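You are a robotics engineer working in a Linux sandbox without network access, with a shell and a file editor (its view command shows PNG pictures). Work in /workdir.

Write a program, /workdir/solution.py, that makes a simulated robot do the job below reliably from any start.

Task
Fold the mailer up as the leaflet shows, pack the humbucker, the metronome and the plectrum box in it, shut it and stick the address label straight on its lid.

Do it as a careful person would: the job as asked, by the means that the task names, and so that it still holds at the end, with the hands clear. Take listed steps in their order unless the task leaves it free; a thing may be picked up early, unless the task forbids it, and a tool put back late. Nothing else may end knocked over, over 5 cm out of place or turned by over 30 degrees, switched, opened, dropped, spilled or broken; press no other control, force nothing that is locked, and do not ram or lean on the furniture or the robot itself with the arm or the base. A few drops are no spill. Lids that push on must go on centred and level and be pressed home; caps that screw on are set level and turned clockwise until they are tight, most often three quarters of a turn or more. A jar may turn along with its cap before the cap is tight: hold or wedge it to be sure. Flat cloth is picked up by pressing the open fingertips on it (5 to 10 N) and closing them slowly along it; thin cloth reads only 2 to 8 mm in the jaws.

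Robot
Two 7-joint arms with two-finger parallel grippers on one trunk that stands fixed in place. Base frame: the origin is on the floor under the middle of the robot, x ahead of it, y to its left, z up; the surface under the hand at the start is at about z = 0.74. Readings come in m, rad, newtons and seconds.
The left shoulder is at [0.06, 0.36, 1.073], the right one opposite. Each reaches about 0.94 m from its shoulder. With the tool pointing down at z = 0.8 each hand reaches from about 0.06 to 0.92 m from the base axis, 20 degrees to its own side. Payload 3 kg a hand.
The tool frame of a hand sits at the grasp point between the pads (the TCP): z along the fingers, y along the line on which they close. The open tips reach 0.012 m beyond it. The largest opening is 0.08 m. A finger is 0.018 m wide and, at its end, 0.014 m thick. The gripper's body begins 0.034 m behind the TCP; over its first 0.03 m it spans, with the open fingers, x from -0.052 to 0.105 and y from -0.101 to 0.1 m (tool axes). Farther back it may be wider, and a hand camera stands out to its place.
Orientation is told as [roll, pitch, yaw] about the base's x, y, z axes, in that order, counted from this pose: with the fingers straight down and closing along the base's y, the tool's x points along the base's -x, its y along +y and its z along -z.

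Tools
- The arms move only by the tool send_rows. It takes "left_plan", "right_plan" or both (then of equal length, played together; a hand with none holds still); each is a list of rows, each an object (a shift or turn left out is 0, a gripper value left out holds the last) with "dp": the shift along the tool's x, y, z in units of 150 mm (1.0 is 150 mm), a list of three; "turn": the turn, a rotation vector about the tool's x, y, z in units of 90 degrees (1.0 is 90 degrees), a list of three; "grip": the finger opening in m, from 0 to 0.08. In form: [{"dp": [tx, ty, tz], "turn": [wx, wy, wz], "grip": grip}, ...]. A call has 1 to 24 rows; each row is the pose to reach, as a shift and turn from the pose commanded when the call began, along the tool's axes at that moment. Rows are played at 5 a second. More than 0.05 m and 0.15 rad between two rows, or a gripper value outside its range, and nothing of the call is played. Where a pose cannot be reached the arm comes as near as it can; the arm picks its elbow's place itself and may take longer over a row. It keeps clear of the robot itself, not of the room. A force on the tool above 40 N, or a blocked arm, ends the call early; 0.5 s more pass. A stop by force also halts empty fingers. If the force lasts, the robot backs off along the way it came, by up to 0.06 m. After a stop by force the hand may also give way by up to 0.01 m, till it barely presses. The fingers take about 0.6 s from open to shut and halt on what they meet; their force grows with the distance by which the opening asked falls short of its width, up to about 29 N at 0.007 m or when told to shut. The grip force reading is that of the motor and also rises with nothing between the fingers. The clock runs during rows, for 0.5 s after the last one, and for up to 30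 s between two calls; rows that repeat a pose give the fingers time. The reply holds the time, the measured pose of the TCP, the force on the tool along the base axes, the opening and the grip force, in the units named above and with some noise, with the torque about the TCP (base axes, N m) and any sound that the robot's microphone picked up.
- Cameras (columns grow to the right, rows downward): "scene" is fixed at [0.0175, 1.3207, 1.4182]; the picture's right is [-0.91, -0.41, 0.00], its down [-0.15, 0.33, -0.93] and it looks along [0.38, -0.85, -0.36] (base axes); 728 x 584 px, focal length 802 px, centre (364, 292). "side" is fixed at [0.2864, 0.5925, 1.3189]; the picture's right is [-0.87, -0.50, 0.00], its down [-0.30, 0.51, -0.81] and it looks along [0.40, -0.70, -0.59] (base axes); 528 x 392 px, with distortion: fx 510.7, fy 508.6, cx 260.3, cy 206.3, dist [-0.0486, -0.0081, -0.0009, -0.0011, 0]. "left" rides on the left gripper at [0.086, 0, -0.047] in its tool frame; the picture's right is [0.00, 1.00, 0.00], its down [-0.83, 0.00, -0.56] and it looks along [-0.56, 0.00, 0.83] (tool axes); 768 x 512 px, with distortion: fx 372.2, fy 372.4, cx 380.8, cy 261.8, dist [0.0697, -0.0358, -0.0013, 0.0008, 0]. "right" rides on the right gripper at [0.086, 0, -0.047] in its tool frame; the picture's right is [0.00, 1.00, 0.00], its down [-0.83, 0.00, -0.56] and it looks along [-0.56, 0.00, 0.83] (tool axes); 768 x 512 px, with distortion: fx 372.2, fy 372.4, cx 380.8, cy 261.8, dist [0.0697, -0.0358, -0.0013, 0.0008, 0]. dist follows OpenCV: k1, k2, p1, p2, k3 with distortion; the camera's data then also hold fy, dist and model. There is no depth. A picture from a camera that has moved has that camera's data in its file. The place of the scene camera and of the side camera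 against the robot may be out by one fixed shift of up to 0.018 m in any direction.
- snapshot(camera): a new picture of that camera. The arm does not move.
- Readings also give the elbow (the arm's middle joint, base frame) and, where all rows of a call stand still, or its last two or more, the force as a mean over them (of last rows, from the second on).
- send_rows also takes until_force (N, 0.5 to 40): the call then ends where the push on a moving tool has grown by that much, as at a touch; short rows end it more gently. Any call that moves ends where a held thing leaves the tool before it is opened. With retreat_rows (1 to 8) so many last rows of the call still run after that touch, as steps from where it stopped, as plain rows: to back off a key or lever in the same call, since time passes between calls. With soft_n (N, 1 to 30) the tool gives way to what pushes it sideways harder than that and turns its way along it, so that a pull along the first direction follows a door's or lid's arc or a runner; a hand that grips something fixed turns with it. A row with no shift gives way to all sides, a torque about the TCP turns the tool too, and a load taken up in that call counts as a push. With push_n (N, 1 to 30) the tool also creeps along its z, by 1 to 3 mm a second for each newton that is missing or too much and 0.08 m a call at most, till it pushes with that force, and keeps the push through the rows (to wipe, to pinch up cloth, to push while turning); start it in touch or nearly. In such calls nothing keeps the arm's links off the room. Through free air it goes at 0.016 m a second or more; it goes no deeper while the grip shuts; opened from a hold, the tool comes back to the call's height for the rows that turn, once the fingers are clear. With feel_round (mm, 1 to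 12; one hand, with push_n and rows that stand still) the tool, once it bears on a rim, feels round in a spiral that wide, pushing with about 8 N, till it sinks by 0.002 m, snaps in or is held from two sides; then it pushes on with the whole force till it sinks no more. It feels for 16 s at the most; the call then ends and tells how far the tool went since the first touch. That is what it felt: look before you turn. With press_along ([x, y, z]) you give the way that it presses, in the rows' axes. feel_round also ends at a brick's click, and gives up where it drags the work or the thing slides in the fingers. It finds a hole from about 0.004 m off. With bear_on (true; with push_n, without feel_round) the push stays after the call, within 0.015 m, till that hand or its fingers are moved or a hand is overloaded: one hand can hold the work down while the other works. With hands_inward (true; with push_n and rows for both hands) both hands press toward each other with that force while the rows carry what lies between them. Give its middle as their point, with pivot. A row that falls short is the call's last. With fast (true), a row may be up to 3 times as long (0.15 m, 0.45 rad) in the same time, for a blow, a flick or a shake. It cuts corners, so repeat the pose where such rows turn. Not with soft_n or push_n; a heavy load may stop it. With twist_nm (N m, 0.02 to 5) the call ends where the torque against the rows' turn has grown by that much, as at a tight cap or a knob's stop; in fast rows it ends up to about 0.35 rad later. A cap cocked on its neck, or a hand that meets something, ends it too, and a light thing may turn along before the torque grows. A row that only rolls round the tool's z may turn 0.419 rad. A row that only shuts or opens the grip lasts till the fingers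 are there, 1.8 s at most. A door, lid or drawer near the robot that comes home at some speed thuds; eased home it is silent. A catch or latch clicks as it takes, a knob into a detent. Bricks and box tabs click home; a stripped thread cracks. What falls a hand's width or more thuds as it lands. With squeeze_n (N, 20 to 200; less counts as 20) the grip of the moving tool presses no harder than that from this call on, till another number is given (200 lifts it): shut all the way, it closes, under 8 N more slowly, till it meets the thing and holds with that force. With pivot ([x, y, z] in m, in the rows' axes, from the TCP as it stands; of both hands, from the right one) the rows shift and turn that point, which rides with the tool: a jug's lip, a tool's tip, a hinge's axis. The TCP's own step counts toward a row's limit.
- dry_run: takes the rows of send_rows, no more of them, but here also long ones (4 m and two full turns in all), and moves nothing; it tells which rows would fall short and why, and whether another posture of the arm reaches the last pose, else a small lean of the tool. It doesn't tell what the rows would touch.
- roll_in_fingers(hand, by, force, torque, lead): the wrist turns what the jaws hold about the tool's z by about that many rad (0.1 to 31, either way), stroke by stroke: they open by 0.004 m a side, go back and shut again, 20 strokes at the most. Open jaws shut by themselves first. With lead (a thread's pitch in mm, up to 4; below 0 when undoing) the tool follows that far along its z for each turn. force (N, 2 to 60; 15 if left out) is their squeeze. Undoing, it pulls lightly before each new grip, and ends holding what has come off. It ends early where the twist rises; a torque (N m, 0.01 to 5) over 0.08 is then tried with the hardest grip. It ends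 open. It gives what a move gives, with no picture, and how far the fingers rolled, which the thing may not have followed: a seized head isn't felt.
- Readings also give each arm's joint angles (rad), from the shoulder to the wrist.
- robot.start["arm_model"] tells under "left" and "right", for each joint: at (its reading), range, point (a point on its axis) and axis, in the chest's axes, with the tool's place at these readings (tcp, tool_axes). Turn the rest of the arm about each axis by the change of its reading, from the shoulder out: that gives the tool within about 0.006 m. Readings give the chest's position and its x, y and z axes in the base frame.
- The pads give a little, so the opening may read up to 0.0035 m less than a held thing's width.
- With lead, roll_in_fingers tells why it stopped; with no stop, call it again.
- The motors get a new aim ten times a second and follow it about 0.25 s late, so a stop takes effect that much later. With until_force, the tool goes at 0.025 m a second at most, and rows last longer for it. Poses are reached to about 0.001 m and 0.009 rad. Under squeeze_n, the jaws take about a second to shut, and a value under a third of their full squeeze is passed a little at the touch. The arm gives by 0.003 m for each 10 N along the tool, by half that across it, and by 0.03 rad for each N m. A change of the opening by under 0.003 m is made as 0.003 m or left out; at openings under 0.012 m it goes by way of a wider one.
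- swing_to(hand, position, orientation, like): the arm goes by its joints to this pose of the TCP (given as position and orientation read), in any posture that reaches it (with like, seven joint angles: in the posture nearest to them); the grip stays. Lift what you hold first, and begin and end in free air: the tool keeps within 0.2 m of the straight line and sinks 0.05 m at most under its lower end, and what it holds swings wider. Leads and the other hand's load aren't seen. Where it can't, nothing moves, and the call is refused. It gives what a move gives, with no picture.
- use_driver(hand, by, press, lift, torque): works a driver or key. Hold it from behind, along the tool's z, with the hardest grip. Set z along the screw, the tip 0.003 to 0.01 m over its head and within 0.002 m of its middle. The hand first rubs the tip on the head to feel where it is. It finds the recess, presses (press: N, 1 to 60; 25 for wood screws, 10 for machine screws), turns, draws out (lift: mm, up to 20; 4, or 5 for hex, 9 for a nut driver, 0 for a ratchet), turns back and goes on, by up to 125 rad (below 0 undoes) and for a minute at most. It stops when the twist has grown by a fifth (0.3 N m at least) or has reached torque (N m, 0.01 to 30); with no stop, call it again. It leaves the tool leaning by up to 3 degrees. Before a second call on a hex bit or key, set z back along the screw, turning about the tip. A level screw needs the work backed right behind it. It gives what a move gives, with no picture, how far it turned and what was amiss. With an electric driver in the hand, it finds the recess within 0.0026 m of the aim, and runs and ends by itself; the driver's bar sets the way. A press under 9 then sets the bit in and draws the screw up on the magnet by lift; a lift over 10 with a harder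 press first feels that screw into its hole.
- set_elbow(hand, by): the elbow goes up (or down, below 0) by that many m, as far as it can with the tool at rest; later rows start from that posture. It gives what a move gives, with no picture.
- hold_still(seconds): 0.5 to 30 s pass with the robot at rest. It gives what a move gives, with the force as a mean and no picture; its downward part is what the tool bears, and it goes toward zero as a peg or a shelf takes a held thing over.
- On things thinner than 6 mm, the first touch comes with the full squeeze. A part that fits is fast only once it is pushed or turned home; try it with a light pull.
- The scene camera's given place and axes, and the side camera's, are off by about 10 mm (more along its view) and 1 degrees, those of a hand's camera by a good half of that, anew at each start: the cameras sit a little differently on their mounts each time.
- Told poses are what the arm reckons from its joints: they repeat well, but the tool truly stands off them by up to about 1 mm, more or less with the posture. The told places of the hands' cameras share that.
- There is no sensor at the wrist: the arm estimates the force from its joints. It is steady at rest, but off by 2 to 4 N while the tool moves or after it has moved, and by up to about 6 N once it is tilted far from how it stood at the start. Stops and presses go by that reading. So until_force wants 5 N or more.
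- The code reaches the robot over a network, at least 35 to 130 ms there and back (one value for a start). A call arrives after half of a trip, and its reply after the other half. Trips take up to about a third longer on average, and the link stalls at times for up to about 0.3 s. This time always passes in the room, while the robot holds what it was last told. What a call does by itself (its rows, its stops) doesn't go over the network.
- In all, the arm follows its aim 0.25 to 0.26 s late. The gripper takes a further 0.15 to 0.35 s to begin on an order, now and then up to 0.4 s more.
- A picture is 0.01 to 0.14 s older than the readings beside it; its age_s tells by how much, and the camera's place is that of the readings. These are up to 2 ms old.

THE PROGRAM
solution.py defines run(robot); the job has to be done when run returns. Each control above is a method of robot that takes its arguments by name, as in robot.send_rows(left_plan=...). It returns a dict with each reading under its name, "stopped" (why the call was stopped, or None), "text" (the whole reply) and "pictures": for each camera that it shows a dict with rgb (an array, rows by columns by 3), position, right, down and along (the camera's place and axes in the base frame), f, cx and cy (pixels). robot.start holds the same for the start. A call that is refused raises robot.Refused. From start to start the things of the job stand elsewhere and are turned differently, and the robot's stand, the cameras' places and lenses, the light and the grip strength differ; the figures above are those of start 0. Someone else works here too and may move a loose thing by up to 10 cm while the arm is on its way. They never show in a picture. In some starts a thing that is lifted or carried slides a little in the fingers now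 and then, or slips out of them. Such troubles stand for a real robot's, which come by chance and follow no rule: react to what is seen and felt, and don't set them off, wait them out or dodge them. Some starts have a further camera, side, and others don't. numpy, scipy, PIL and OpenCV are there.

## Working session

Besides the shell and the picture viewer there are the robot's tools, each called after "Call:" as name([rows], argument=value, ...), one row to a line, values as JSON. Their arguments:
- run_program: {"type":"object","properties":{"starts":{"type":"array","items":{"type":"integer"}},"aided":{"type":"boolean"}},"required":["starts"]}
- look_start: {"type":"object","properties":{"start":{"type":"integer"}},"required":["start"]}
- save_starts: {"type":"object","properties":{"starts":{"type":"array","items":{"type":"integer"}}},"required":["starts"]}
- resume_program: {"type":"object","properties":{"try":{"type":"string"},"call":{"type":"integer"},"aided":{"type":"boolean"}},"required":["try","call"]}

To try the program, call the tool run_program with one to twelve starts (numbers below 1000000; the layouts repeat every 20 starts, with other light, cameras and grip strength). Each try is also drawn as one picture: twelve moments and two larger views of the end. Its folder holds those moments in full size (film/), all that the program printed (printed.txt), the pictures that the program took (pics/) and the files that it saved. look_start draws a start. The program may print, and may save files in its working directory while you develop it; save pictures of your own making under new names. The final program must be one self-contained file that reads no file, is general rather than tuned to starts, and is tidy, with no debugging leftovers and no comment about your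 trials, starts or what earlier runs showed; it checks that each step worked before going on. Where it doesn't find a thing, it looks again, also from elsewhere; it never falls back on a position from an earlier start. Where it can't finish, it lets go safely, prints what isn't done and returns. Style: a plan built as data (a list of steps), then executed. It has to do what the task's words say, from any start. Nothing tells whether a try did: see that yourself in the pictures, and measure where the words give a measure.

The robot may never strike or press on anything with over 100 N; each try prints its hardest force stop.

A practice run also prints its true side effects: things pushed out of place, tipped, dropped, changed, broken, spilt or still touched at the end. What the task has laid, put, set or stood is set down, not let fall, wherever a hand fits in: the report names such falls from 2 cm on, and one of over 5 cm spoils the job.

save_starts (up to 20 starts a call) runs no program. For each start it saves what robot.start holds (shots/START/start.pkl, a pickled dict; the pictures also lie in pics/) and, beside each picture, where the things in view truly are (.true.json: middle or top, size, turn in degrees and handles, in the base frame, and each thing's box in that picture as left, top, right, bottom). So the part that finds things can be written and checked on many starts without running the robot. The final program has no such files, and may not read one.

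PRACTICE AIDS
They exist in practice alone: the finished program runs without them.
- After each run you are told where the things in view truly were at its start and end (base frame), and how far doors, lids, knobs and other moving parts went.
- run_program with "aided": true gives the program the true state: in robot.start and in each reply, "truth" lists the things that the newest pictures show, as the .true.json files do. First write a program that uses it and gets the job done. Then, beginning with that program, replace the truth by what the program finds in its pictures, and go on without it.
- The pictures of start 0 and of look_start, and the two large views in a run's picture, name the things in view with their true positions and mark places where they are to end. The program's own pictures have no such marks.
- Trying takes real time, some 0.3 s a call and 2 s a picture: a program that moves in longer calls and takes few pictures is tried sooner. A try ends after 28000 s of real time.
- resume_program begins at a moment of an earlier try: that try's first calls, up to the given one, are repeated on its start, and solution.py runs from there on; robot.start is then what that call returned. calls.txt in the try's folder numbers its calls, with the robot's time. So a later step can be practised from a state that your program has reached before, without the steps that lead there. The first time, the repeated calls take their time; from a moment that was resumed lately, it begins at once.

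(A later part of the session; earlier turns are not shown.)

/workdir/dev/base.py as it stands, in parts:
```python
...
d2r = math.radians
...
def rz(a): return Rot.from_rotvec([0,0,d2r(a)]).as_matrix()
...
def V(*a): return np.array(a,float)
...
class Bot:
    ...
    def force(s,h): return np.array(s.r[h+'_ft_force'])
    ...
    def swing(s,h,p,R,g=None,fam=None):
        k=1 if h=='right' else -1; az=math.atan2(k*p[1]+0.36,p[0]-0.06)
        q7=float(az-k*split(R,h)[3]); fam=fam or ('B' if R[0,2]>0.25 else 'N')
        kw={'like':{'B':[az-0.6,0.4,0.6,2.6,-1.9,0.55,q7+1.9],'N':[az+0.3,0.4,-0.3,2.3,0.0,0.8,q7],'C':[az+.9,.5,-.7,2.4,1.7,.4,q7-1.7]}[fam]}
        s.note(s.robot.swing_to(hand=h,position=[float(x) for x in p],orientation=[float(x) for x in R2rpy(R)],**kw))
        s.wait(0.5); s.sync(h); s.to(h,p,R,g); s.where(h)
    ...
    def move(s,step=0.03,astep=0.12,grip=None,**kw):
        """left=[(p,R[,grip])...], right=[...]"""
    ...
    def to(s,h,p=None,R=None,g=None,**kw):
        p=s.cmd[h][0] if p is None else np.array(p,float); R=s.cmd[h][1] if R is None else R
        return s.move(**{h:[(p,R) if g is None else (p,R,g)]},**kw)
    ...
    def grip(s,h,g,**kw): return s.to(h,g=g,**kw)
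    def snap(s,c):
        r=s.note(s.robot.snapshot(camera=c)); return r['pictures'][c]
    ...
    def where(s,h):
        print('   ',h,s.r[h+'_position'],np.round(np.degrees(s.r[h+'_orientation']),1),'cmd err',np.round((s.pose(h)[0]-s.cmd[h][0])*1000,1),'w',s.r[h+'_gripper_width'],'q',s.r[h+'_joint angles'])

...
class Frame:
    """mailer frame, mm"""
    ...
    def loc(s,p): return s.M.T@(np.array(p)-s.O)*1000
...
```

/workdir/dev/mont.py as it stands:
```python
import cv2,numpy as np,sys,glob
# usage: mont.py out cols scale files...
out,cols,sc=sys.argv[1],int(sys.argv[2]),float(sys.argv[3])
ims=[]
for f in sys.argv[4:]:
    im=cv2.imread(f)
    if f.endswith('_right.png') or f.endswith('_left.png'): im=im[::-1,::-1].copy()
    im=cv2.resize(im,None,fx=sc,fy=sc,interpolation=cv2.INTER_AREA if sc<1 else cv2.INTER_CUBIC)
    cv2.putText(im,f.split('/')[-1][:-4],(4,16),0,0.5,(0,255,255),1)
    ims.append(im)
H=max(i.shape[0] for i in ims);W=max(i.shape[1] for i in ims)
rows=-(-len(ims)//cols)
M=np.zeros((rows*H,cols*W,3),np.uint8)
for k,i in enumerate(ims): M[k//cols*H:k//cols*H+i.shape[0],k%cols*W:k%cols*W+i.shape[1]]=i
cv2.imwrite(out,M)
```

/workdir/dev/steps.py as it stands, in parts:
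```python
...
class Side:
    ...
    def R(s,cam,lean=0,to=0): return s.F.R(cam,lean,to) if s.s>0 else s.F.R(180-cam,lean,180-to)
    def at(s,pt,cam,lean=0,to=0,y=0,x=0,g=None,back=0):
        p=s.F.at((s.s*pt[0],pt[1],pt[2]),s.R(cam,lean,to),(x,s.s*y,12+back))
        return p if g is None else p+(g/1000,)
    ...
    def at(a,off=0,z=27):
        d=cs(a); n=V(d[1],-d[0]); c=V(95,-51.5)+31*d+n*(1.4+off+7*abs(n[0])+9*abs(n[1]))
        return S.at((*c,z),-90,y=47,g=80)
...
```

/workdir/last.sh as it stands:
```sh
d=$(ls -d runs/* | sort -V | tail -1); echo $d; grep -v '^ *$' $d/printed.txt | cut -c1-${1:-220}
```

Call:
resume_program(try="050_start1", call=382, aided=true)

```text
start 1: the program ran to its end; ended at 623 s after 23 calls; force stops 0; side effects: po label is still touched; picture: runs/054_start1/film.png
truly, at the start (base frame, m): mailer middle [0.521, -0.018, 0.741], turned -91.0 degrees; humbucker middle [0.586, 0.333, 0.75], turned 125.0 degrees; mailer inside top [0.525, -0.018, 0.743], turned -91.0 degrees; metronome middle [0.635, 0.217, 0.749], turned 26.0 degrees; plectrum box middle [0.737, 0.342, 0.749], turned 141.0 degrees; address label middle [0.647, -0.33, 0.816], turned -109.0 degrees; power lead middle [0.575, 0.472, 0.742]; power plug middle [0.687, 0.451, 0.745], turned 90.0 degrees; power plug middle [0.687, 0.493, 0.745], turned 90.0 degrees; patch lead middle [0.573, 0.558, 0.743]; patch plug middle [0.694, 0.537, 0.746], turned 90.0 degrees; mailer right back ear middle [0.594, -0.137, 0.741], turned to 0.0 degrees (shut 90.0, open 0.0); mailer right wall top middle [0.517, -0.172, 0.741], turned to 0.0 degrees (shut 90.0, open 0.0); mailer right inner wall middle [0.516, -0.201, 0.741], turned to 0.0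 degrees (shut 90.0, open 0.0); mailer right lid wing middle [0.673, -0.128, 0.741], turned to 0.0 degrees (shut 90.0, open 0.0); patch plug middle [0.694, 0.579, 0.746], turned 90.0 degrees
truly, at the end (base frame, m): mailer middle [0.537, 0.083, 0.741], turned -90.0 degrees; address label middle [0.573, -0.305, 0.82], turned -109.0 degrees; label feeder middle [0.623, -0.322, 0.777], turned -109.0 degrees; mailer left wall top middle [0.537, 0.178, 0.794], turned to 94.9 degrees (shut 90.0, open 0.0); mailer left outer wall middle [0.537, 0.181, 0.768], turned to 89.5 degrees (shut 90.0, open 0.0); mailer left lid wing middle [0.536, 0.17, 0.775], turned to 88.5 degrees (shut 90.0, open 0.0); mailer left front ear middle [0.507, 0.178, 0.767], turned to 89.4 degrees (shut 90.0, open 0.0); mailer left inner wall middle [0.537, 0.174, 0.768], turned to 84.8 degrees (shut 90.0, open 0.0); mailer right wall top middle [0.537, -0.013, 0.795], turned to 87.1 degrees (shut 90.0, open 0.0); mailer right outer wall middle [0.537, -0.016, 0.768], turned to 89.5 degrees (shut 90.0, open 0.0); mailer right inner wall middle [0.537, -0.009, 0.769], turned to 92.1 degrees (shut 90.0, open 0.0); power lead middle [0.575, 0.472, 0.742]; mailer lid middle [0.537, 0.083, 0.794], turned to 88.7 degrees (shut 90.0, open 0.0); mailer tuck flap middle [0.488, 0.082, 0.771], turned to 90.8 degrees (shut 90.0, open 0.0); power plug middle [0.687, 0.451, 0.745], turned 90.0 degrees; mailer front wall middle [0.485, 0.082, 0.768], turned to 89.1 degrees (shut 90.0, open 0.0)
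truly, parts that move: mailer right back ear turns from 90 (shut) to 0 (open) degrees: 0 at the start, 0 to 0 on the way, 0 at the end; mailer right wall top turns from 90 (shut) to 0 (open) degrees: 0 at the start, 0 to 87.1 on the way, 87.1 at the end; mailer right inner wall turns from 90 (shut) to 0 (open) degrees: 0 at the start, 0 to 92.1 on the way, 92.1 at the end; mailer right lid wing turns from 90 (shut) to 0 (open) degrees: 0 at the start, 0 to 88.7 on the way, 88.7 at the end; mailer left wall top turns from 90 (shut) to 0 (open) degrees: 94.9 at the start, 94.9 to 94.9 on the way, 94.9 at the end; mailer lid turns from 90 (shut) to 0 (open) degrees: 88.7 at the start, 88.7 to 88.7 on the way, 88.7 at the end; mailer left lid wing turns from 90 (shut) to 0 (open) degrees: 88.5 at the start, 88.5 to 88.5 on the way, 88.5 at the end; mailer left outer wall turns from 90 (shut) to 0 (open) degrees: 89.5 at the start, 89.5 to 89.5 on the way, 89.5 at the end
```

```bash
cd /workdir; ./last.sh 300; d=$(ls -d runs/* | sort -V | tail -1); python3 dev/mont.py v/a.png 3 0.7 $(ls $d/pics/*.png | grep right)
```

```text
runs/054_start1
    right [0.5531, -0.2977, 0.8605] [-60.    0.1  70.9] cmd err [-0.6  0.2  1.5] w 0.0296 q [0.824, 0.262, -0.576, 2.532, -2.396, 0.656, 1.395]
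at [ 0.  0. 76.] -109.0 0 [0.815, 0.816] 0.0296 [ 2.1 -0.5  0.5] [-0.2 52.8 37. ]
    right [0.6189, -0.3207, 0.8208] [-59.8   0.3  70.8] cmd err [-0.3 -0.3  1.8] w 0.0296 q [0.686, 0.513, -0.517, 2.288, -2.501, 0.581, 1.531]
pinched [ 0.  0. 80.] -109.0 0 [0.815, 0.825] 0.0004 [ 5.1 -1.4 12.7] [-0.2 52.8 37. ]
-21 73 [ 0.  0. 80.] -109.0 0 [0.815, 0.825] 0.0004 [ 4.4  2.7 11.8] [-0.2 52.8 37. ]
-24 73 [ 0.  0. 80.] -109.0 0 [0.815, 0.825] 0.0004 [ 3.9  7.8 11.5] [-0.2 52.8 37. ]
-28 73 [-0.3 -2.2 79. ] -109.0 2 [0.814, 0.824] 0.0004 [ 1.2 14.1  7.8] [ 0.1 51.9 39. ]
-35 73 [ 0.1 -9.5 77. ] -109.0 7 [0.81, 0.823] 0.0002 [ 1.9 13.3  4.4] [ 0.5 47.8 44. ]
-50 73 [ -0.1 -24.4  78. ] -109.0 5 [0.812, 0.824] 0.0004 [ 1.5 12.9  5.7] [-0.3 31.6 41. ]
-70 75 [ -0.8 -43.6  80. ] -109.0 0 [0.815, 0.825] 0.0004 [ 1.6 13.   4. ] [-0.1  9.5 37. ]
-100 80 [  0.5 -78.1  80. ] -109.0 0 [0.815, 0.826] 0.0002 [ 1.8  7.8 -6.9] [  0.2 -25.3  37. ]
end [  0.5 -78.1  80. ] -109.0 0 [0.815, 0.826] 0.0002 [ 1.8  7.8 -6.9] [  0.2 -25.3  37. ]
```

View /workdir/v/a.png

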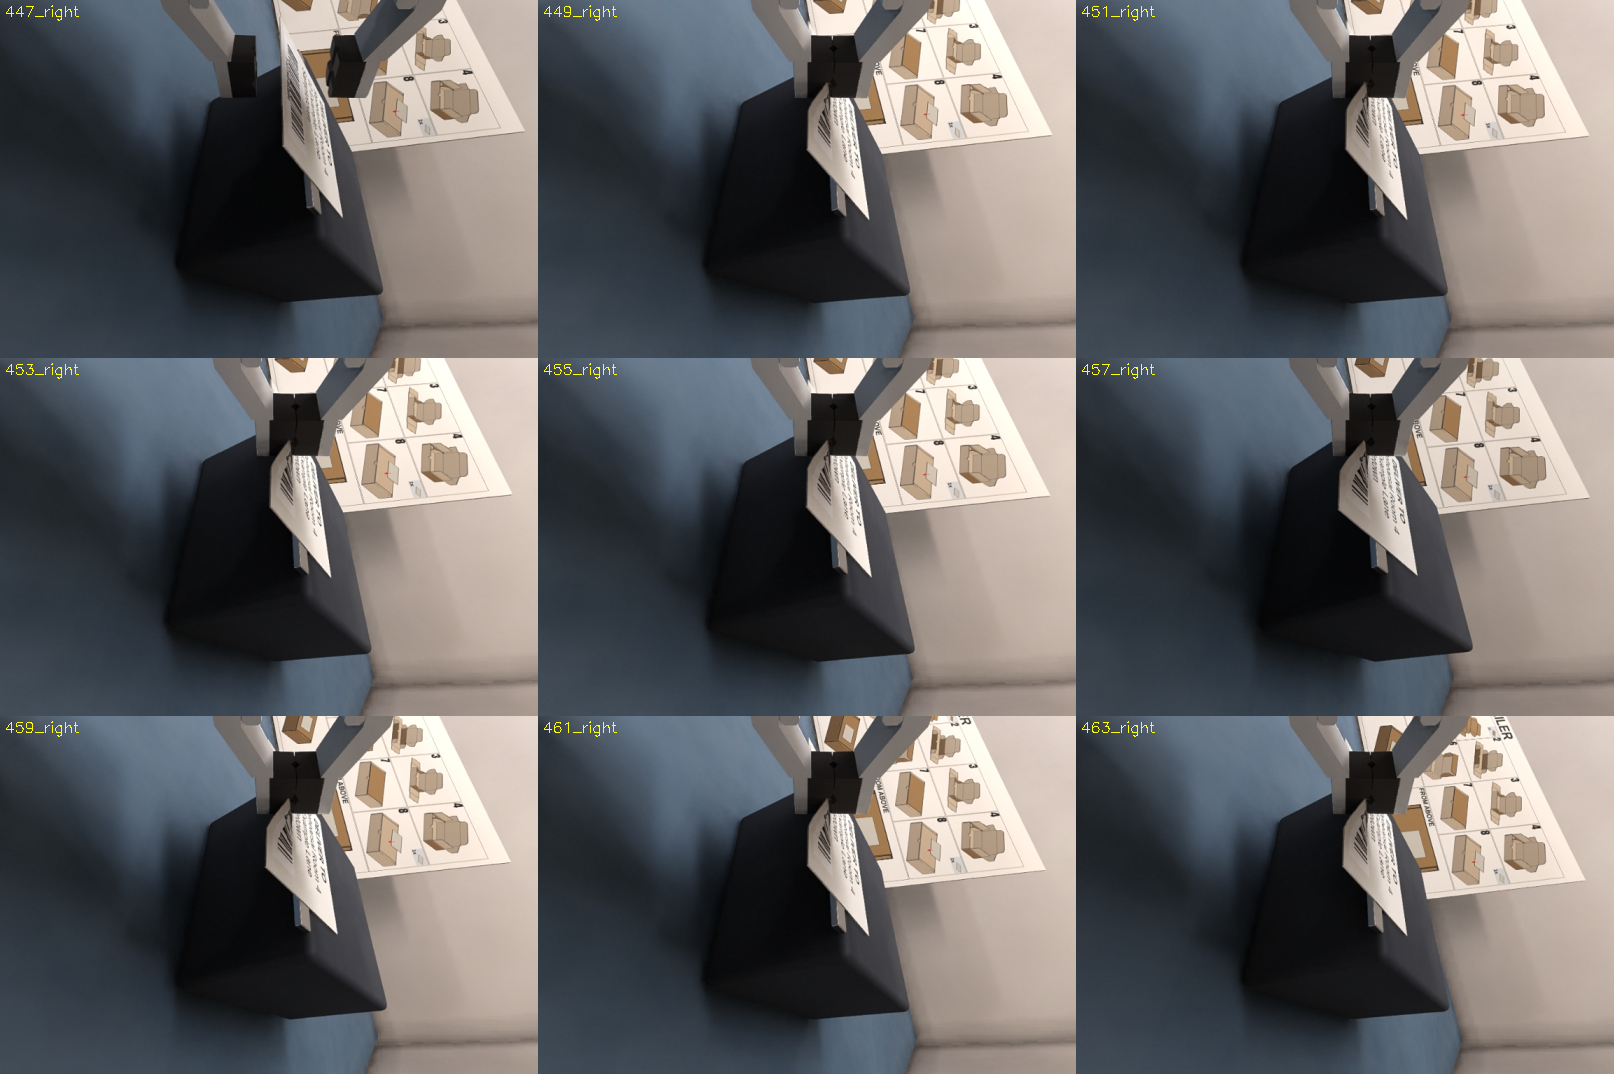

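```bash
cd /workdir; cat > dev/e35.py <<'E'
def label_pose(L,v,z,lean,g=None,u=0,back=0):
    p=L.at((u,v,z),L.R(0,lean,-90),(0,0,12+back))
    return p if g is None else p+(g/1000,)
def run_(robot):
    b=Bot(robot); b.lenient=1
    b.to('left',[.5,.33,1.0]); b.to('right',[.45,-.2,1.0]); 
    L=Frame(V(.647,-.33,.74),rz(-109))
    def say(tag,cams=('right',)):
        for c in cams: b.snap(c)
        t=b.T['address label']; print(tag,L.loc(t['centre']).round(1),t['yaw'],t['tilt'],t['foot_top_z'],b.r['right_gripper_width'],(L.M.T@b.force('right')).round(1),L.loc(b.T['label feeder']['centre']).round(1))
    def arc(a,r=8,v0=-10,g=None,back=0): return label_pose(L,v0-r*math.cos(d2r(a)),74.5+r*math.sin(d2r(a)),90-a,g,back=back)
    b.swing('right',*label_pose(L,-60,220,0,30))
    b.move(right=[arc(35,g=30,back=80)]); b.where('right')
    b.move(right=[arc(35)]); say('at'); b.where('right')
    b.grip('right',0); say('pinched')
    for a,r,v0 in((45,8.5,-10),(60,9,-10),(75,9.5,-10),(90,10,-10),(90,12,-10),(90,15,-9),(90,22,-3),(90,32,8),(90,45,20)):
        b.move(right=[arc(a,r,v0)],step=0.002,astep=0.05); say(f'{a} {r} {v0}')
        if np.linalg.norm(b.force('right'))>25: break
    say('end',('side','scene'))
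E
cat dev/base.py dev/steps.py dev/e35.py > solution.py
```

```text
(no output)
```

Call:
run_program(starts=[1], aided=true)

```text
start 1: the program crashed; ended at 26 s after 28 calls; force stops 0; side effects: none; picture: runs/055_start1/film.png
truly, at the start (base frame, m): mailer middle [0.521, -0.018, 0.741], turned -91.0 degrees; humbucker middle [0.586, 0.333, 0.75], turned 125.0 degrees; mailer inside top [0.525, -0.018, 0.743], turned -91.0 degrees; metronome middle [0.635, 0.217, 0.749], turned 26.0 degrees; plectrum box middle [0.737, 0.342, 0.749], turned 141.0 degrees; address label middle [0.647, -0.33, 0.816], turned -109.0 degrees; power lead middle [0.575, 0.472, 0.742]; power plug middle [0.687, 0.451, 0.745], turned 90.0 degrees; power plug middle [0.687, 0.493, 0.745], turned 90.0 degrees; patch lead middle [0.573, 0.558, 0.743]; patch plug middle [0.694, 0.537, 0.746], turned 90.0 degrees; mailer right back ear middle [0.594, -0.137, 0.741], turned to 0.0 degrees (shut 90.0, open 0.0); mailer right wall top middle [0.517, -0.172, 0.741], turned to 0.0 degrees (shut 90.0, open 0.0); mailer right inner wall middle [0.516, -0.201, 0.741], turned to 0.0 degrees (shut 90.0, open 0.0); mailer right lid wing middle [0.673, -0.128, 0.741], turned to 0.0 degrees (shut 90.0, open 0.0); patch plug middle [0.694, 0.579, 0.746], turned 90.0 degrees
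truly, at the end (base frame, m): mailer middle [0.521, -0.018, 0.741], turned -91.0 degrees; humbucker middle [0.586, 0.333, 0.75], turned 125.0 degrees; mailer inside top [0.525, -0.018, 0.743], turned -91.0 degrees; metronome middle [0.635, 0.217, 0.749], turned 26.0 degrees; plectrum box middle [0.737, 0.342, 0.749], turned 141.0 degrees; address label middle [0.647, -0.33, 0.815], turned -109.0 degrees; label feeder middle [0.697, -0.348, 0.777], turned -109.0 degrees; mailer right inner wall middle [0.516, -0.201, 0.741], turned to 0.0 degrees (shut 90.0, open 0.0); mailer right back ear middle [0.594, -0.137, 0.741], turned to 0.0 degrees (shut 90.0, open 0.0); mailer right wall top middle [0.517, -0.172, 0.741], turned to 0.0 degrees (shut 90.0, open 0.0); mailer right lid wing middle [0.673, -0.128, 0.741], turned to 0.0 degrees (shut 90.0, open 0.0); mailer right outer wall middle [0.518, -0.143, 0.741], turned to -0.0 degrees (shut 90.0, open 0.0); power lead middle [0.575, 0.472, 0.742]; mailer right front ear middle [0.441, -0.133, 0.741], turned to -0.0 degrees (shut 90.0, open 0.0); mailer left inner wall middle [0.526, 0.166, 0.741], turned to 0.0 degrees (shut 90.0, open 0.0); mailer left wall top middle [0.525, 0.137, 0.741], turned to 0.0 degrees (shut 90.0, open 0.0)
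truly, parts that move: mailer right back ear turns from 90 (shut) to 0 (open) degrees: 0 at the start, 0 to 0 on the way, 0 at the end; mailer right wall top turns from 90 (shut) to 0 (open) degrees: 0 at the start, 0 to 0 on the way, 0 at the end; mailer right inner wall turns from 90 (shut) to 0 (open) degrees: 0 at the start, 0 to 0 on the way, 0 at the end; mailer right lid wing turns from 90 (shut) to 0 (open) degrees: 0 at the start, 0 to 0 on the way, 0 at the end; mailer left inner wall turns from 90 (shut) to 0 (open) degrees: 0 at the start, 0 to 0 on the way, 0 at the end; mailer left wall top turns from 90 (shut) to 0 (open) degrees: 0 at the start, 0 to 0 on the way, 0 at the end; mailer right outer wall turns from 90 (shut) to 0 (open) degrees: -0 at the start, -0 to -0 on the way, -0 at the end; mailer right front ear turns from 90 (shut) to 0 (open) degrees: -0 at the start, -0 to -0 on the way, -0 at the end
-2.845, -0.567, 1.784]
90 10 -10 [ 0.  0. 85.] -109.0 0 [0.815, 0.835] 0.0002 [-0.6  6.   2.5] [-0.2 52.8 37. ]
90 12 -10 [ 0.  0. 85.] -109.0 0 [0.815, 0.835] 0.0002 [-1.4  6.4  0.1] [-0.2 52.8 37. ]
90 15 -9 [ 0.  0. 85.] -109.0 0 [0.815, 0.835] 0.0002 [ 0.   7.6 -3.3] [-0.2 52.8 37. ]
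   >> ['right hand out of reach, approached as far as the arm can: row 5 (row 5: joint 5, 6 at its end (1 is at the shoulder); short by 0.004 m and 0.017 rad)']
    left [0.4998, 0.3298, 0.9996] [0.  0.  0.1] cmd err [-0.2 -0.2 -0.4] w 0.08 q [0.003, -0.223, 0.065, 2.519, 0.019, 0.846, 0.056]
    right [0.6301, -0.3263, 0.8407] [-15.8  -0.8  71.2] cmd err [-14.1   2.7  -7.8] w 0.0002 q [0.379, 0.728, -0.407, 1.635, -2.84, -0.578, 1.77]
90 22 -3 [ 0.  0. 85.] -109.0 0 [0.815, 0.835] 0.0002 [-0.7 -2.  -8. ] [-0.2 52.8 37. ]
   >> ['right hand out of reach, approached as far as the arm can: row 7 (row 7: joint 5, 6 at its end (1 is at the shoulder); short by 0.004 m and 0.017 rad)']
    left [0.4998, 0.3298, 0.9996] [0.  0.  0.1] cmd err [-0.2 -0.2 -0.4] w 0.08 q [0.003, -0.223, 0.065, 2.519, 0.019, 0.846, 0.056]
    right [0.6338, -0.3286, 0.8495] [-16.9  -0.9  71.3] cmd err [-20.8   4.   -9. ] w 0.0002 q [0.386, 0.712, -0.417, 1.639, -2.84, -0.572, 1.768]
90 32 8 [ 0.6  4.4 91. ] -109.0 4 [0.82, 0.843] 0.0002 [-2.1 -2.  -9.3] [ 0.1 55.  41. ]
   >> ['right hand out of reach, approached as far as the arm can: row 7 (row 7: joint 5, 6 at its end (1 is at the shoulder); short by 0.004 m and 0.017 rad)', 'stopped in row 7 (right hand): the held thing left the tool; the commanded pose is now the measured one']
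Traceback (most recent call last):
  File "solution.py", line 175, in run
    try: run_(robot)
         ~~~~^^^^^^^
  File "solution.py", line 396, in run_
    b.move(right=[arc(a,r,v0)],step=0.002,astep=0.05); say(f'{a} {r} {v0}')
    ~~~~~~^^^^^^^^^^^^^^^^^^^^^^^^^^^^^^^^^^^^^^^^^^^
  File "solution.py", line 72, in move
    r=s.note(s.robot.send_rows(**plans,**kw))
             ~~~~~~~~~~~~~~~~~^^^^^^^^^^^^^^
Refused: row 1 steps farther than a row can; nothing moved
```

```bash
cd /workdir; ./last.sh 300; d=$(ls -d runs/* | sort -V | tail -1); python3 dev/mont.py v/a.png 3 0.7 $(ls $d/pics/*.png | grep right | tail -n +2)
```

```text
runs/055_start1
    right [0.5906, -0.3103, 0.9719] [ 0.3  0.3 71.4] cmd err [ 0.3  0.2 -0.1] w 0.0302 q [0.623, 0.098, -0.532, 2.236, 0.063, 0.829, -1.197]
    right [0.5597, -0.3006, 0.8726] [-54.9  -0.1  71.3] cmd err [-0.4 -0.5  0.7] w 0.0302 q [0.915, 0.253, -0.719, 2.482, -2.395, 0.485, 1.351]
at [ 0.  0. 76.] -109.0 0 [0.815, 0.816] 0.0302 [ 0.9 -2.6  0.3] [-0.2 52.8 37. ]
    right [0.6219, -0.3214, 0.8262] [-54.7   0.   71.2] cmd err [-0.2  0.   0.2] w 0.0302 q [0.73, 0.524, -0.595, 2.234, -2.531, 0.419, 1.553]
pinched [ 0.  0. 81.] -109.0 0 [0.815, 0.827] 0.0004 [ 0.8 -1.4  2.3] [-0.2 52.8 37. ]
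45 8.5 -10 [ 0.  0. 83.] -109.0 0 [0.815, 0.83] 0.0004 [1.1 0.2 2.5] [-0.2 52.8 37. ]
60 9 -10 [ 0.  0. 84.] -109.0 0 [0.815, 0.833] 0.0004 [-0.5  1.   0.9] [-0.2 52.8 37. ]
75 9.5 -10 [ 0.  0. 85.] -109.0 0 [0.815, 0.835] 0.0002 [-1.1  4.3  0.4] [-0.2 52.8 37. ]
   >> ['right hand out of reach, approached as far as the arm can: row 2 (row 2: joint 5, 6 at its end (1 is at the shoulder); short by 0.004 m and 0.087 rad)']
    left [0.4998, 0.3298, 0.9996] [0.  0.  0.1] cmd err [-0.2 -0.2 -0.4] w 0.08 q [0.003, -0.223, 0.065, 2.519, 0.019, 0.846, 0.056]
    right [0.6316, -0.3255, 0.8351] [-16.1  -0.5  71.1] cmd err [-5.9  1.2 -1.4] w 0.0002 q [0.384, 0.742, -0.407, 1.63, -2.845, -0.567, 1.784]
90 10 -10 [ 0.  0. 85.] -109.0 0 [0.815, 0.835] 0.0002 [-0.6  6.   2.5] [-0.2 52.8 37. ]
90 12 -10 [ 0.  0. 85.] -109.0 0 [0.815, 0.835] 0.0002 [-1.4  6.4  0.1] [-0.2 52.8 37. ]
90 15 -9 [ 0.  0. 85.] -109.0 0 [0.815, 0.835] 0.0002 [ 0.   7.6 -3.3] [-0.2 52.8 37. ]
   >> ['right hand out of reach, approached as far as the arm can: row 5 (row 5: joint 5, 6 at its end (1 is at the shoulder); short by 0.004 m and 0.017 rad)']
    left [0.4998, 0.3298, 0.9996] [0.  0.  0.1] cmd err [-0.2 -0.2 -0.4] w 0.08 q [0.003, -0.223, 0.065, 2.519, 0.019, 0.846, 0.056]
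    right [0.6301, -0.3263, 0.8407] [-15.8  -0.8  71.2] cmd err [-14.1   2.7  -7.8] w 0.0002 q [0.379, 0.728, -0.407, 1.635, -2.84, -0.578, 1.77]
90 22 -3 [ 0.  0. 85.] -109.0 0 [0.815, 0.835] 0.0002 [-0.7 -2.  -8. ] [-0.2 52.8 37. ]
   >> ['right hand out of reach, approached as far as the arm can: row 7 (row 7: joint 5, 6 at its end (1 is at the shoulder); short by 0.004 m and 0.017 rad)']
    left [0.4998, 0.3298, 0.9996] [0.  0.  0.1] cmd err [-0.2 -0.2 -0.4] w 0.08 q [0.003, -0.223, 0.065, 2.519, 0.019, 0.846, 0.056]
    right [0.6338, -0.3286, 0.8495] [-16.9  -0.9  71.3] cmd err [-20.8   4.   -9. ] w 0.0002 q [0.386, 0.712, -0.417, 1.639, -2.84, -0.572, 1.768]
90 32 8 [ 0.6  4.4 91. ] -109.0 4 [0.82, 0.843] 0.0002 [-2.1 -2.  -9.3] [ 0.1 55.  41. ]
   >> ['right hand out of reach, approached as far as the arm can: row 7 (row 7: joint 5, 6 at its end (1 is at the shoulder); short by 0.004 m and 0.017 rad)', 'stopped in row 7 (right hand): the held thing left the tool; the commanded pose is now the measured one']
Traceback (most recent call last):
  File "solution.py", line 175, in run
    try: run_(robot)
         ~~~~^^^^^^^
  File "solution.py", line 396, in run_
    b.move(right=[arc(a,r,v0)],step=0.002,astep=0.05); say(f'{a} {r} {v0}')
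    ~~~~~~^^^^^^^^^^^^^^^^^^^^^^^^^^^^^^^^^^^^^^^^^^^
  File "solution.py", line 72, in move
    r=s.note(s.robot.send_rows(**plans,**kw))
             ~~~~~~~~~~~~~~~~~^^^^^^^^^^^^^^
Refused: row 1 steps farther than a row can; nothing moved
```

View /workdir/v/a.png

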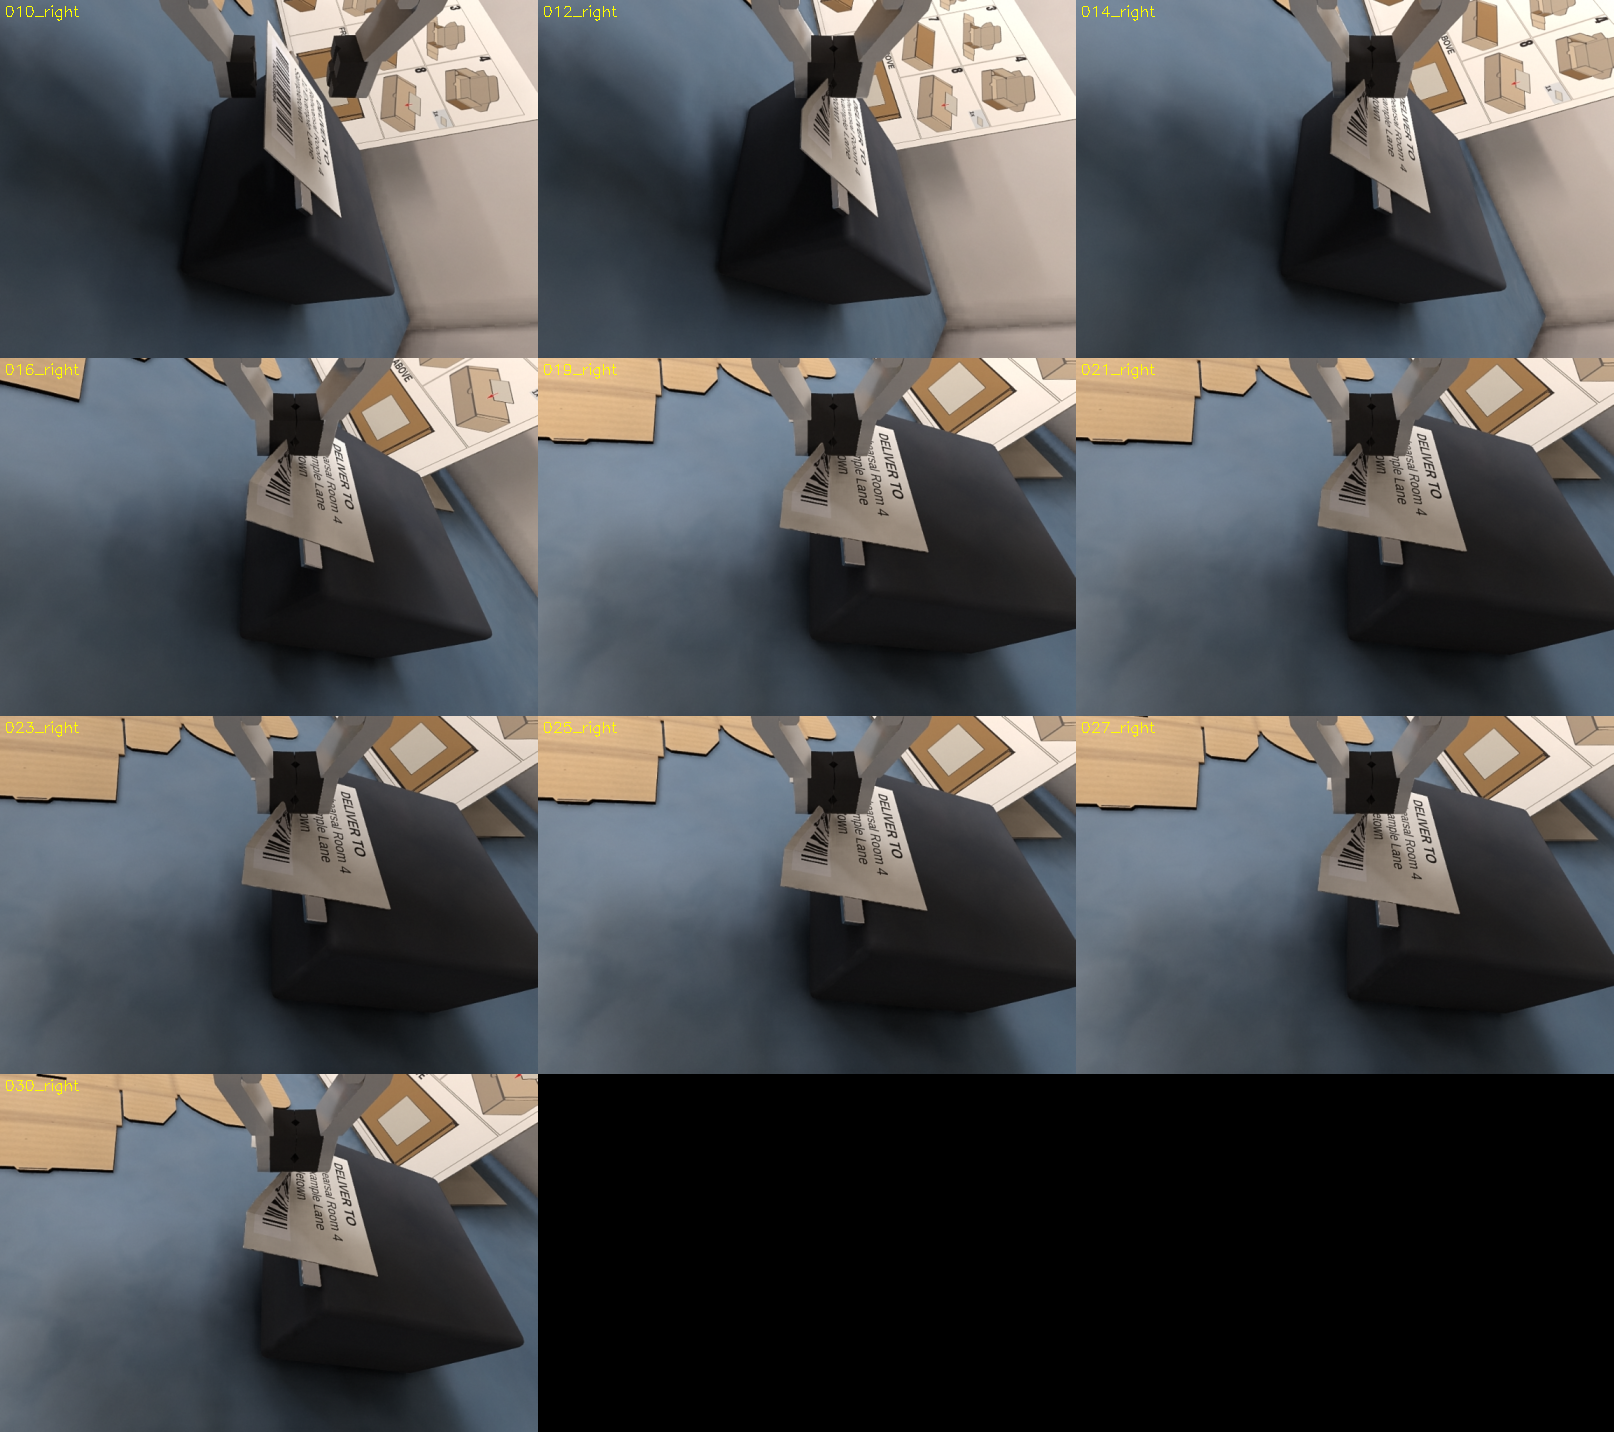

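```bash
cd /workdir; cat > dev/e35.py <<'E'
def label_pose(L,v,z,lean,g=None,u=0,back=0):
    p=L.at((u,v,z),L.R(0,lean,-90),(0,0,12+back))
    return p if g is None else p+(g/1000,)
def run_(robot):
    b=Bot(robot); b.lenient=1
    b.to('left',[.5,.33,1.0]); b.to('right',[.45,-.2,1.0]); 
    L=Frame(V(.647,-.33,.74),rz(-109))
    def say(tag,cams=('right',)):
        for c in cams: b.snap(c)
        t=b.T['address label']; print(tag,L.loc(t['centre']).round(1),t['yaw'],t['tilt'],t['foot_top_z'],b.r['right_gripper_width'],(L.M.T@b.force('right')).round(1),L.loc(b.T['label feeder']['centre']).round(1))
    def arc(a,r=8,v0=-10,g=None,back=0,u=-31,dz=0): return label_pose(L,v0-r*math.cos(d2r(a)),75.5+dz+r*math.sin(d2r(a)),90-a,g,u,back=back)
    b.swing('right',*label_pose(L,-60,220,0,30))
    b.move(right=[arc(35,g=30,back=80)]); b.where('right')
    b.move(right=[arc(35)]); say('at'); b.where('right')
    b.grip('right',0); say('pinched')
    for dz,u in((2,-31),(4,-31),(7,-30),(12,-28),(20,-24),(35,-16),(60,0),(90,10)):
        b.move(right=[arc(35,u=u,dz=dz)],step=0.002,astep=0.05); say(f'{dz} {u}')
        if L.loc(b.T['label feeder']['centre'])[2]>42: break
    say('end',('side','scene'))
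E
cat dev/base.py dev/steps.py dev/e35.py > solution.py
```

```text
(no output)
```

Call:
run_program(starts=[1], aided=true)

```text
start 1: the program ran to its end; ended at 28 s after 28 calls; force stops 0; side effects: po label is still touched; picture: runs/056_start1/film.png
truly, at the start (base frame, m): mailer middle [0.521, -0.018, 0.741], turned -91.0 degrees; humbucker middle [0.586, 0.333, 0.75], turned 125.0 degrees; mailer inside top [0.525, -0.018, 0.743], turned -91.0 degrees; metronome middle [0.635, 0.217, 0.749], turned 26.0 degrees; plectrum box middle [0.737, 0.342, 0.749], turned 141.0 degrees; address label middle [0.647, -0.33, 0.816], turned -109.0 degrees; power lead middle [0.575, 0.472, 0.742]; power plug middle [0.687, 0.451, 0.745], turned 90.0 degrees; power plug middle [0.687, 0.493, 0.745], turned 90.0 degrees; patch lead middle [0.573, 0.558, 0.743]; patch plug middle [0.694, 0.537, 0.746], turned 90.0 degrees; mailer right back ear middle [0.594, -0.137, 0.741], turned to 0.0 degrees (shut 90.0, open 0.0); mailer right wall top middle [0.517, -0.172, 0.741], turned to 0.0 degrees (shut 90.0, open 0.0); mailer right inner wall middle [0.516, -0.201, 0.741], turned to 0.0 degrees (shut 90.0, open 0.0); mailer right lid wing middle [0.673, -0.128, 0.741], turned to 0.0 degrees (shut 90.0, open 0.0); patch plug middle [0.694, 0.579, 0.746], turned 90.0 degrees
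truly, at the end (base frame, m): mailer middle [0.521, -0.018, 0.741], turned -91.0 degrees; humbucker middle [0.586, 0.333, 0.75], turned 125.0 degrees; mailer inside top [0.525, -0.018, 0.743], turned -91.0 degrees; metronome middle [0.635, 0.217, 0.749], turned 26.0 degrees; plectrum box middle [0.737, 0.342, 0.749], turned 141.0 degrees; address label middle [0.632, -0.367, 0.897], turned -111.0 degrees; label feeder middle [0.695, -0.348, 0.777], turned -108.0 degrees; mailer right inner wall middle [0.516, -0.201, 0.741], turned to 0.0 degrees (shut 90.0, open 0.0); mailer right wall top middle [0.517, -0.172, 0.741], turned to 0.0 degrees (shut 90.0, open 0.0); mailer right back ear middle [0.594, -0.137, 0.741], turned to 0.0 degrees (shut 90.0, open 0.0); mailer right lid wing middle [0.673, -0.128, 0.741], turned to 0.0 degrees (shut 90.0, open 0.0); mailer right outer wall middle [0.518, -0.143, 0.741], turned to -0.0 degrees (shut 90.0, open 0.0); power lead middle [0.575, 0.472, 0.742]; mailer left inner wall middle [0.526, 0.166, 0.741], turned to 0.0 degrees (shut 90.0, open 0.0); mailer right front ear middle [0.441, -0.133, 0.741], turned to -0.0 degrees (shut 90.0, open 0.0); mailer left wall top middle [0.525, 0.137, 0.741], turned to 0.0 degrees (shut 90.0, open 0.0)
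truly, parts that move: mailer right back ear turns from 90 (shut) to 0 (open) degrees: 0 at the start, 0 to 0 on the way, 0 at the end; mailer right wall top turns from 90 (shut) to 0 (open) degrees: 0 at the start, 0 to 0 on the way, 0 at the end; mailer right inner wall turns from 90 (shut) to 0 (open) degrees: 0 at the start, 0 to 0 on the way, 0 at the end; mailer right lid wing turns from 90 (shut) to 0 (open) degrees: 0 at the start, 0 to 0 on the way, 0 at the end; mailer left inner wall turns from 90 (shut) to 0 (open) degrees: 0 at the start, 0 to 0 on the way, 0 at the end; mailer left wall top turns from 90 (shut) to 0 (open) degrees: 0 at the start, 0 to 0 on the way, 0 at the end; mailer right outer wall turns from 90 (shut) to 0 (open) degrees: -0 at the start, -0 to -0 on the way, -0 at the end; mailer right front ear turns from 90 (shut) to 0 (open) degrees: -0 at the start, -0 to -0 on the way, -0 at the end
```

```bash
cd /workdir; ./last.sh 300; d=$(ls -d runs/* | sort -V | tail -1); python3 dev/mont.py v/a.png 3 0.7 $(ls $d/pics/*.png | grep right | tail -n +2)
```

```text
runs/056_start1
    right [0.5905, -0.3113, 0.972] [ 0.2  0.  71.2] cmd err [ 0.2 -0.8  0. ] w 0.0302 q [0.595, 0.094, -0.508, 2.239, 0.065, 0.822, -1.199]
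    right [0.5701, -0.2712, 0.8731] [-55.4  -0.1  71.2] cmd err [-0.1 -0.4  0.2] w 0.0302 q [1.035, 0.314, -0.782, 2.433, -2.293, 0.463, 1.332]
at [ 0.  0. 76.] -109.0 0 [0.815, 0.816] 0.0302 [ 0.8 -2.6  0.6] [-0.2 52.8 37. ]
    right [0.6326, -0.2924, 0.8265] [-55.3   0.   71.1] cmd err [ 0.5 -0.3 -0.5] w 0.0302 q [0.822, 0.572, -0.641, 2.185, -2.429, 0.391, 1.52]
pinched [ 0.  0. 81.] -109.0 0 [0.815, 0.827] 0.0002 [ 0.7 -3.3 -0.1] [-0.2 52.8 37. ]
2 -31 [ 0.9  0.3 81. ] -109.0 0 [0.815, 0.827] 0.0002 [ 0.6 -2.4 -5.7] [-0.2 52.8 37. ]
4 -31 [ 0.6  1.3 83. ] -109.0 1 [0.816, 0.829] 0.0002 [ 0.9 -3.  -9.7] [ 0.4 54.1 38. ]
7 -30 [ 1.2  2.5 85. ] -109.0 2 [0.818, 0.831] 0.0002 [ -0.9  -0.5 -12.6] [ 0.4 54.1 39. ]
12 -28 [ 2.8  4.1 89. ] -108.0 4 [0.821, 0.836] 0.0002 [  0.5   1.7 -14.5] [ 1.4 54.4 41. ]
20 -24 [ 7.3  0.4 91. ] -108.0 31 [0.815, 0.847] 0.0002 [ 0.5 -0.5 -0.7] [ 1.4 51.2 37. ]
35 -16 [ 13.6  -2.7 102. ] -111.0 39 [0.821, 0.864] 0.0002 [ 0.8 -0.8  0.1] [ 1.4 51.2 37. ]
60 0 [ 30.4  -2.2 127. ] -111.0 39 [0.846, 0.888] 0.0002 [ 0.2 -1.3 -0.2] [ 1.4 51.2 37. ]
90 10 [ 39.9  -2.1 157. ] -111.0 39 [0.876, 0.919] 0.0002 [ 0.3 -0.2  0.7] [ 1.4 51.2 37. ]
end [ 39.9  -2.1 157. ] -111.0 39 [0.876, 0.919] 0.0002 [ 0.3 -0.2  0.7] [ 1.4 51.2 37. ]
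```

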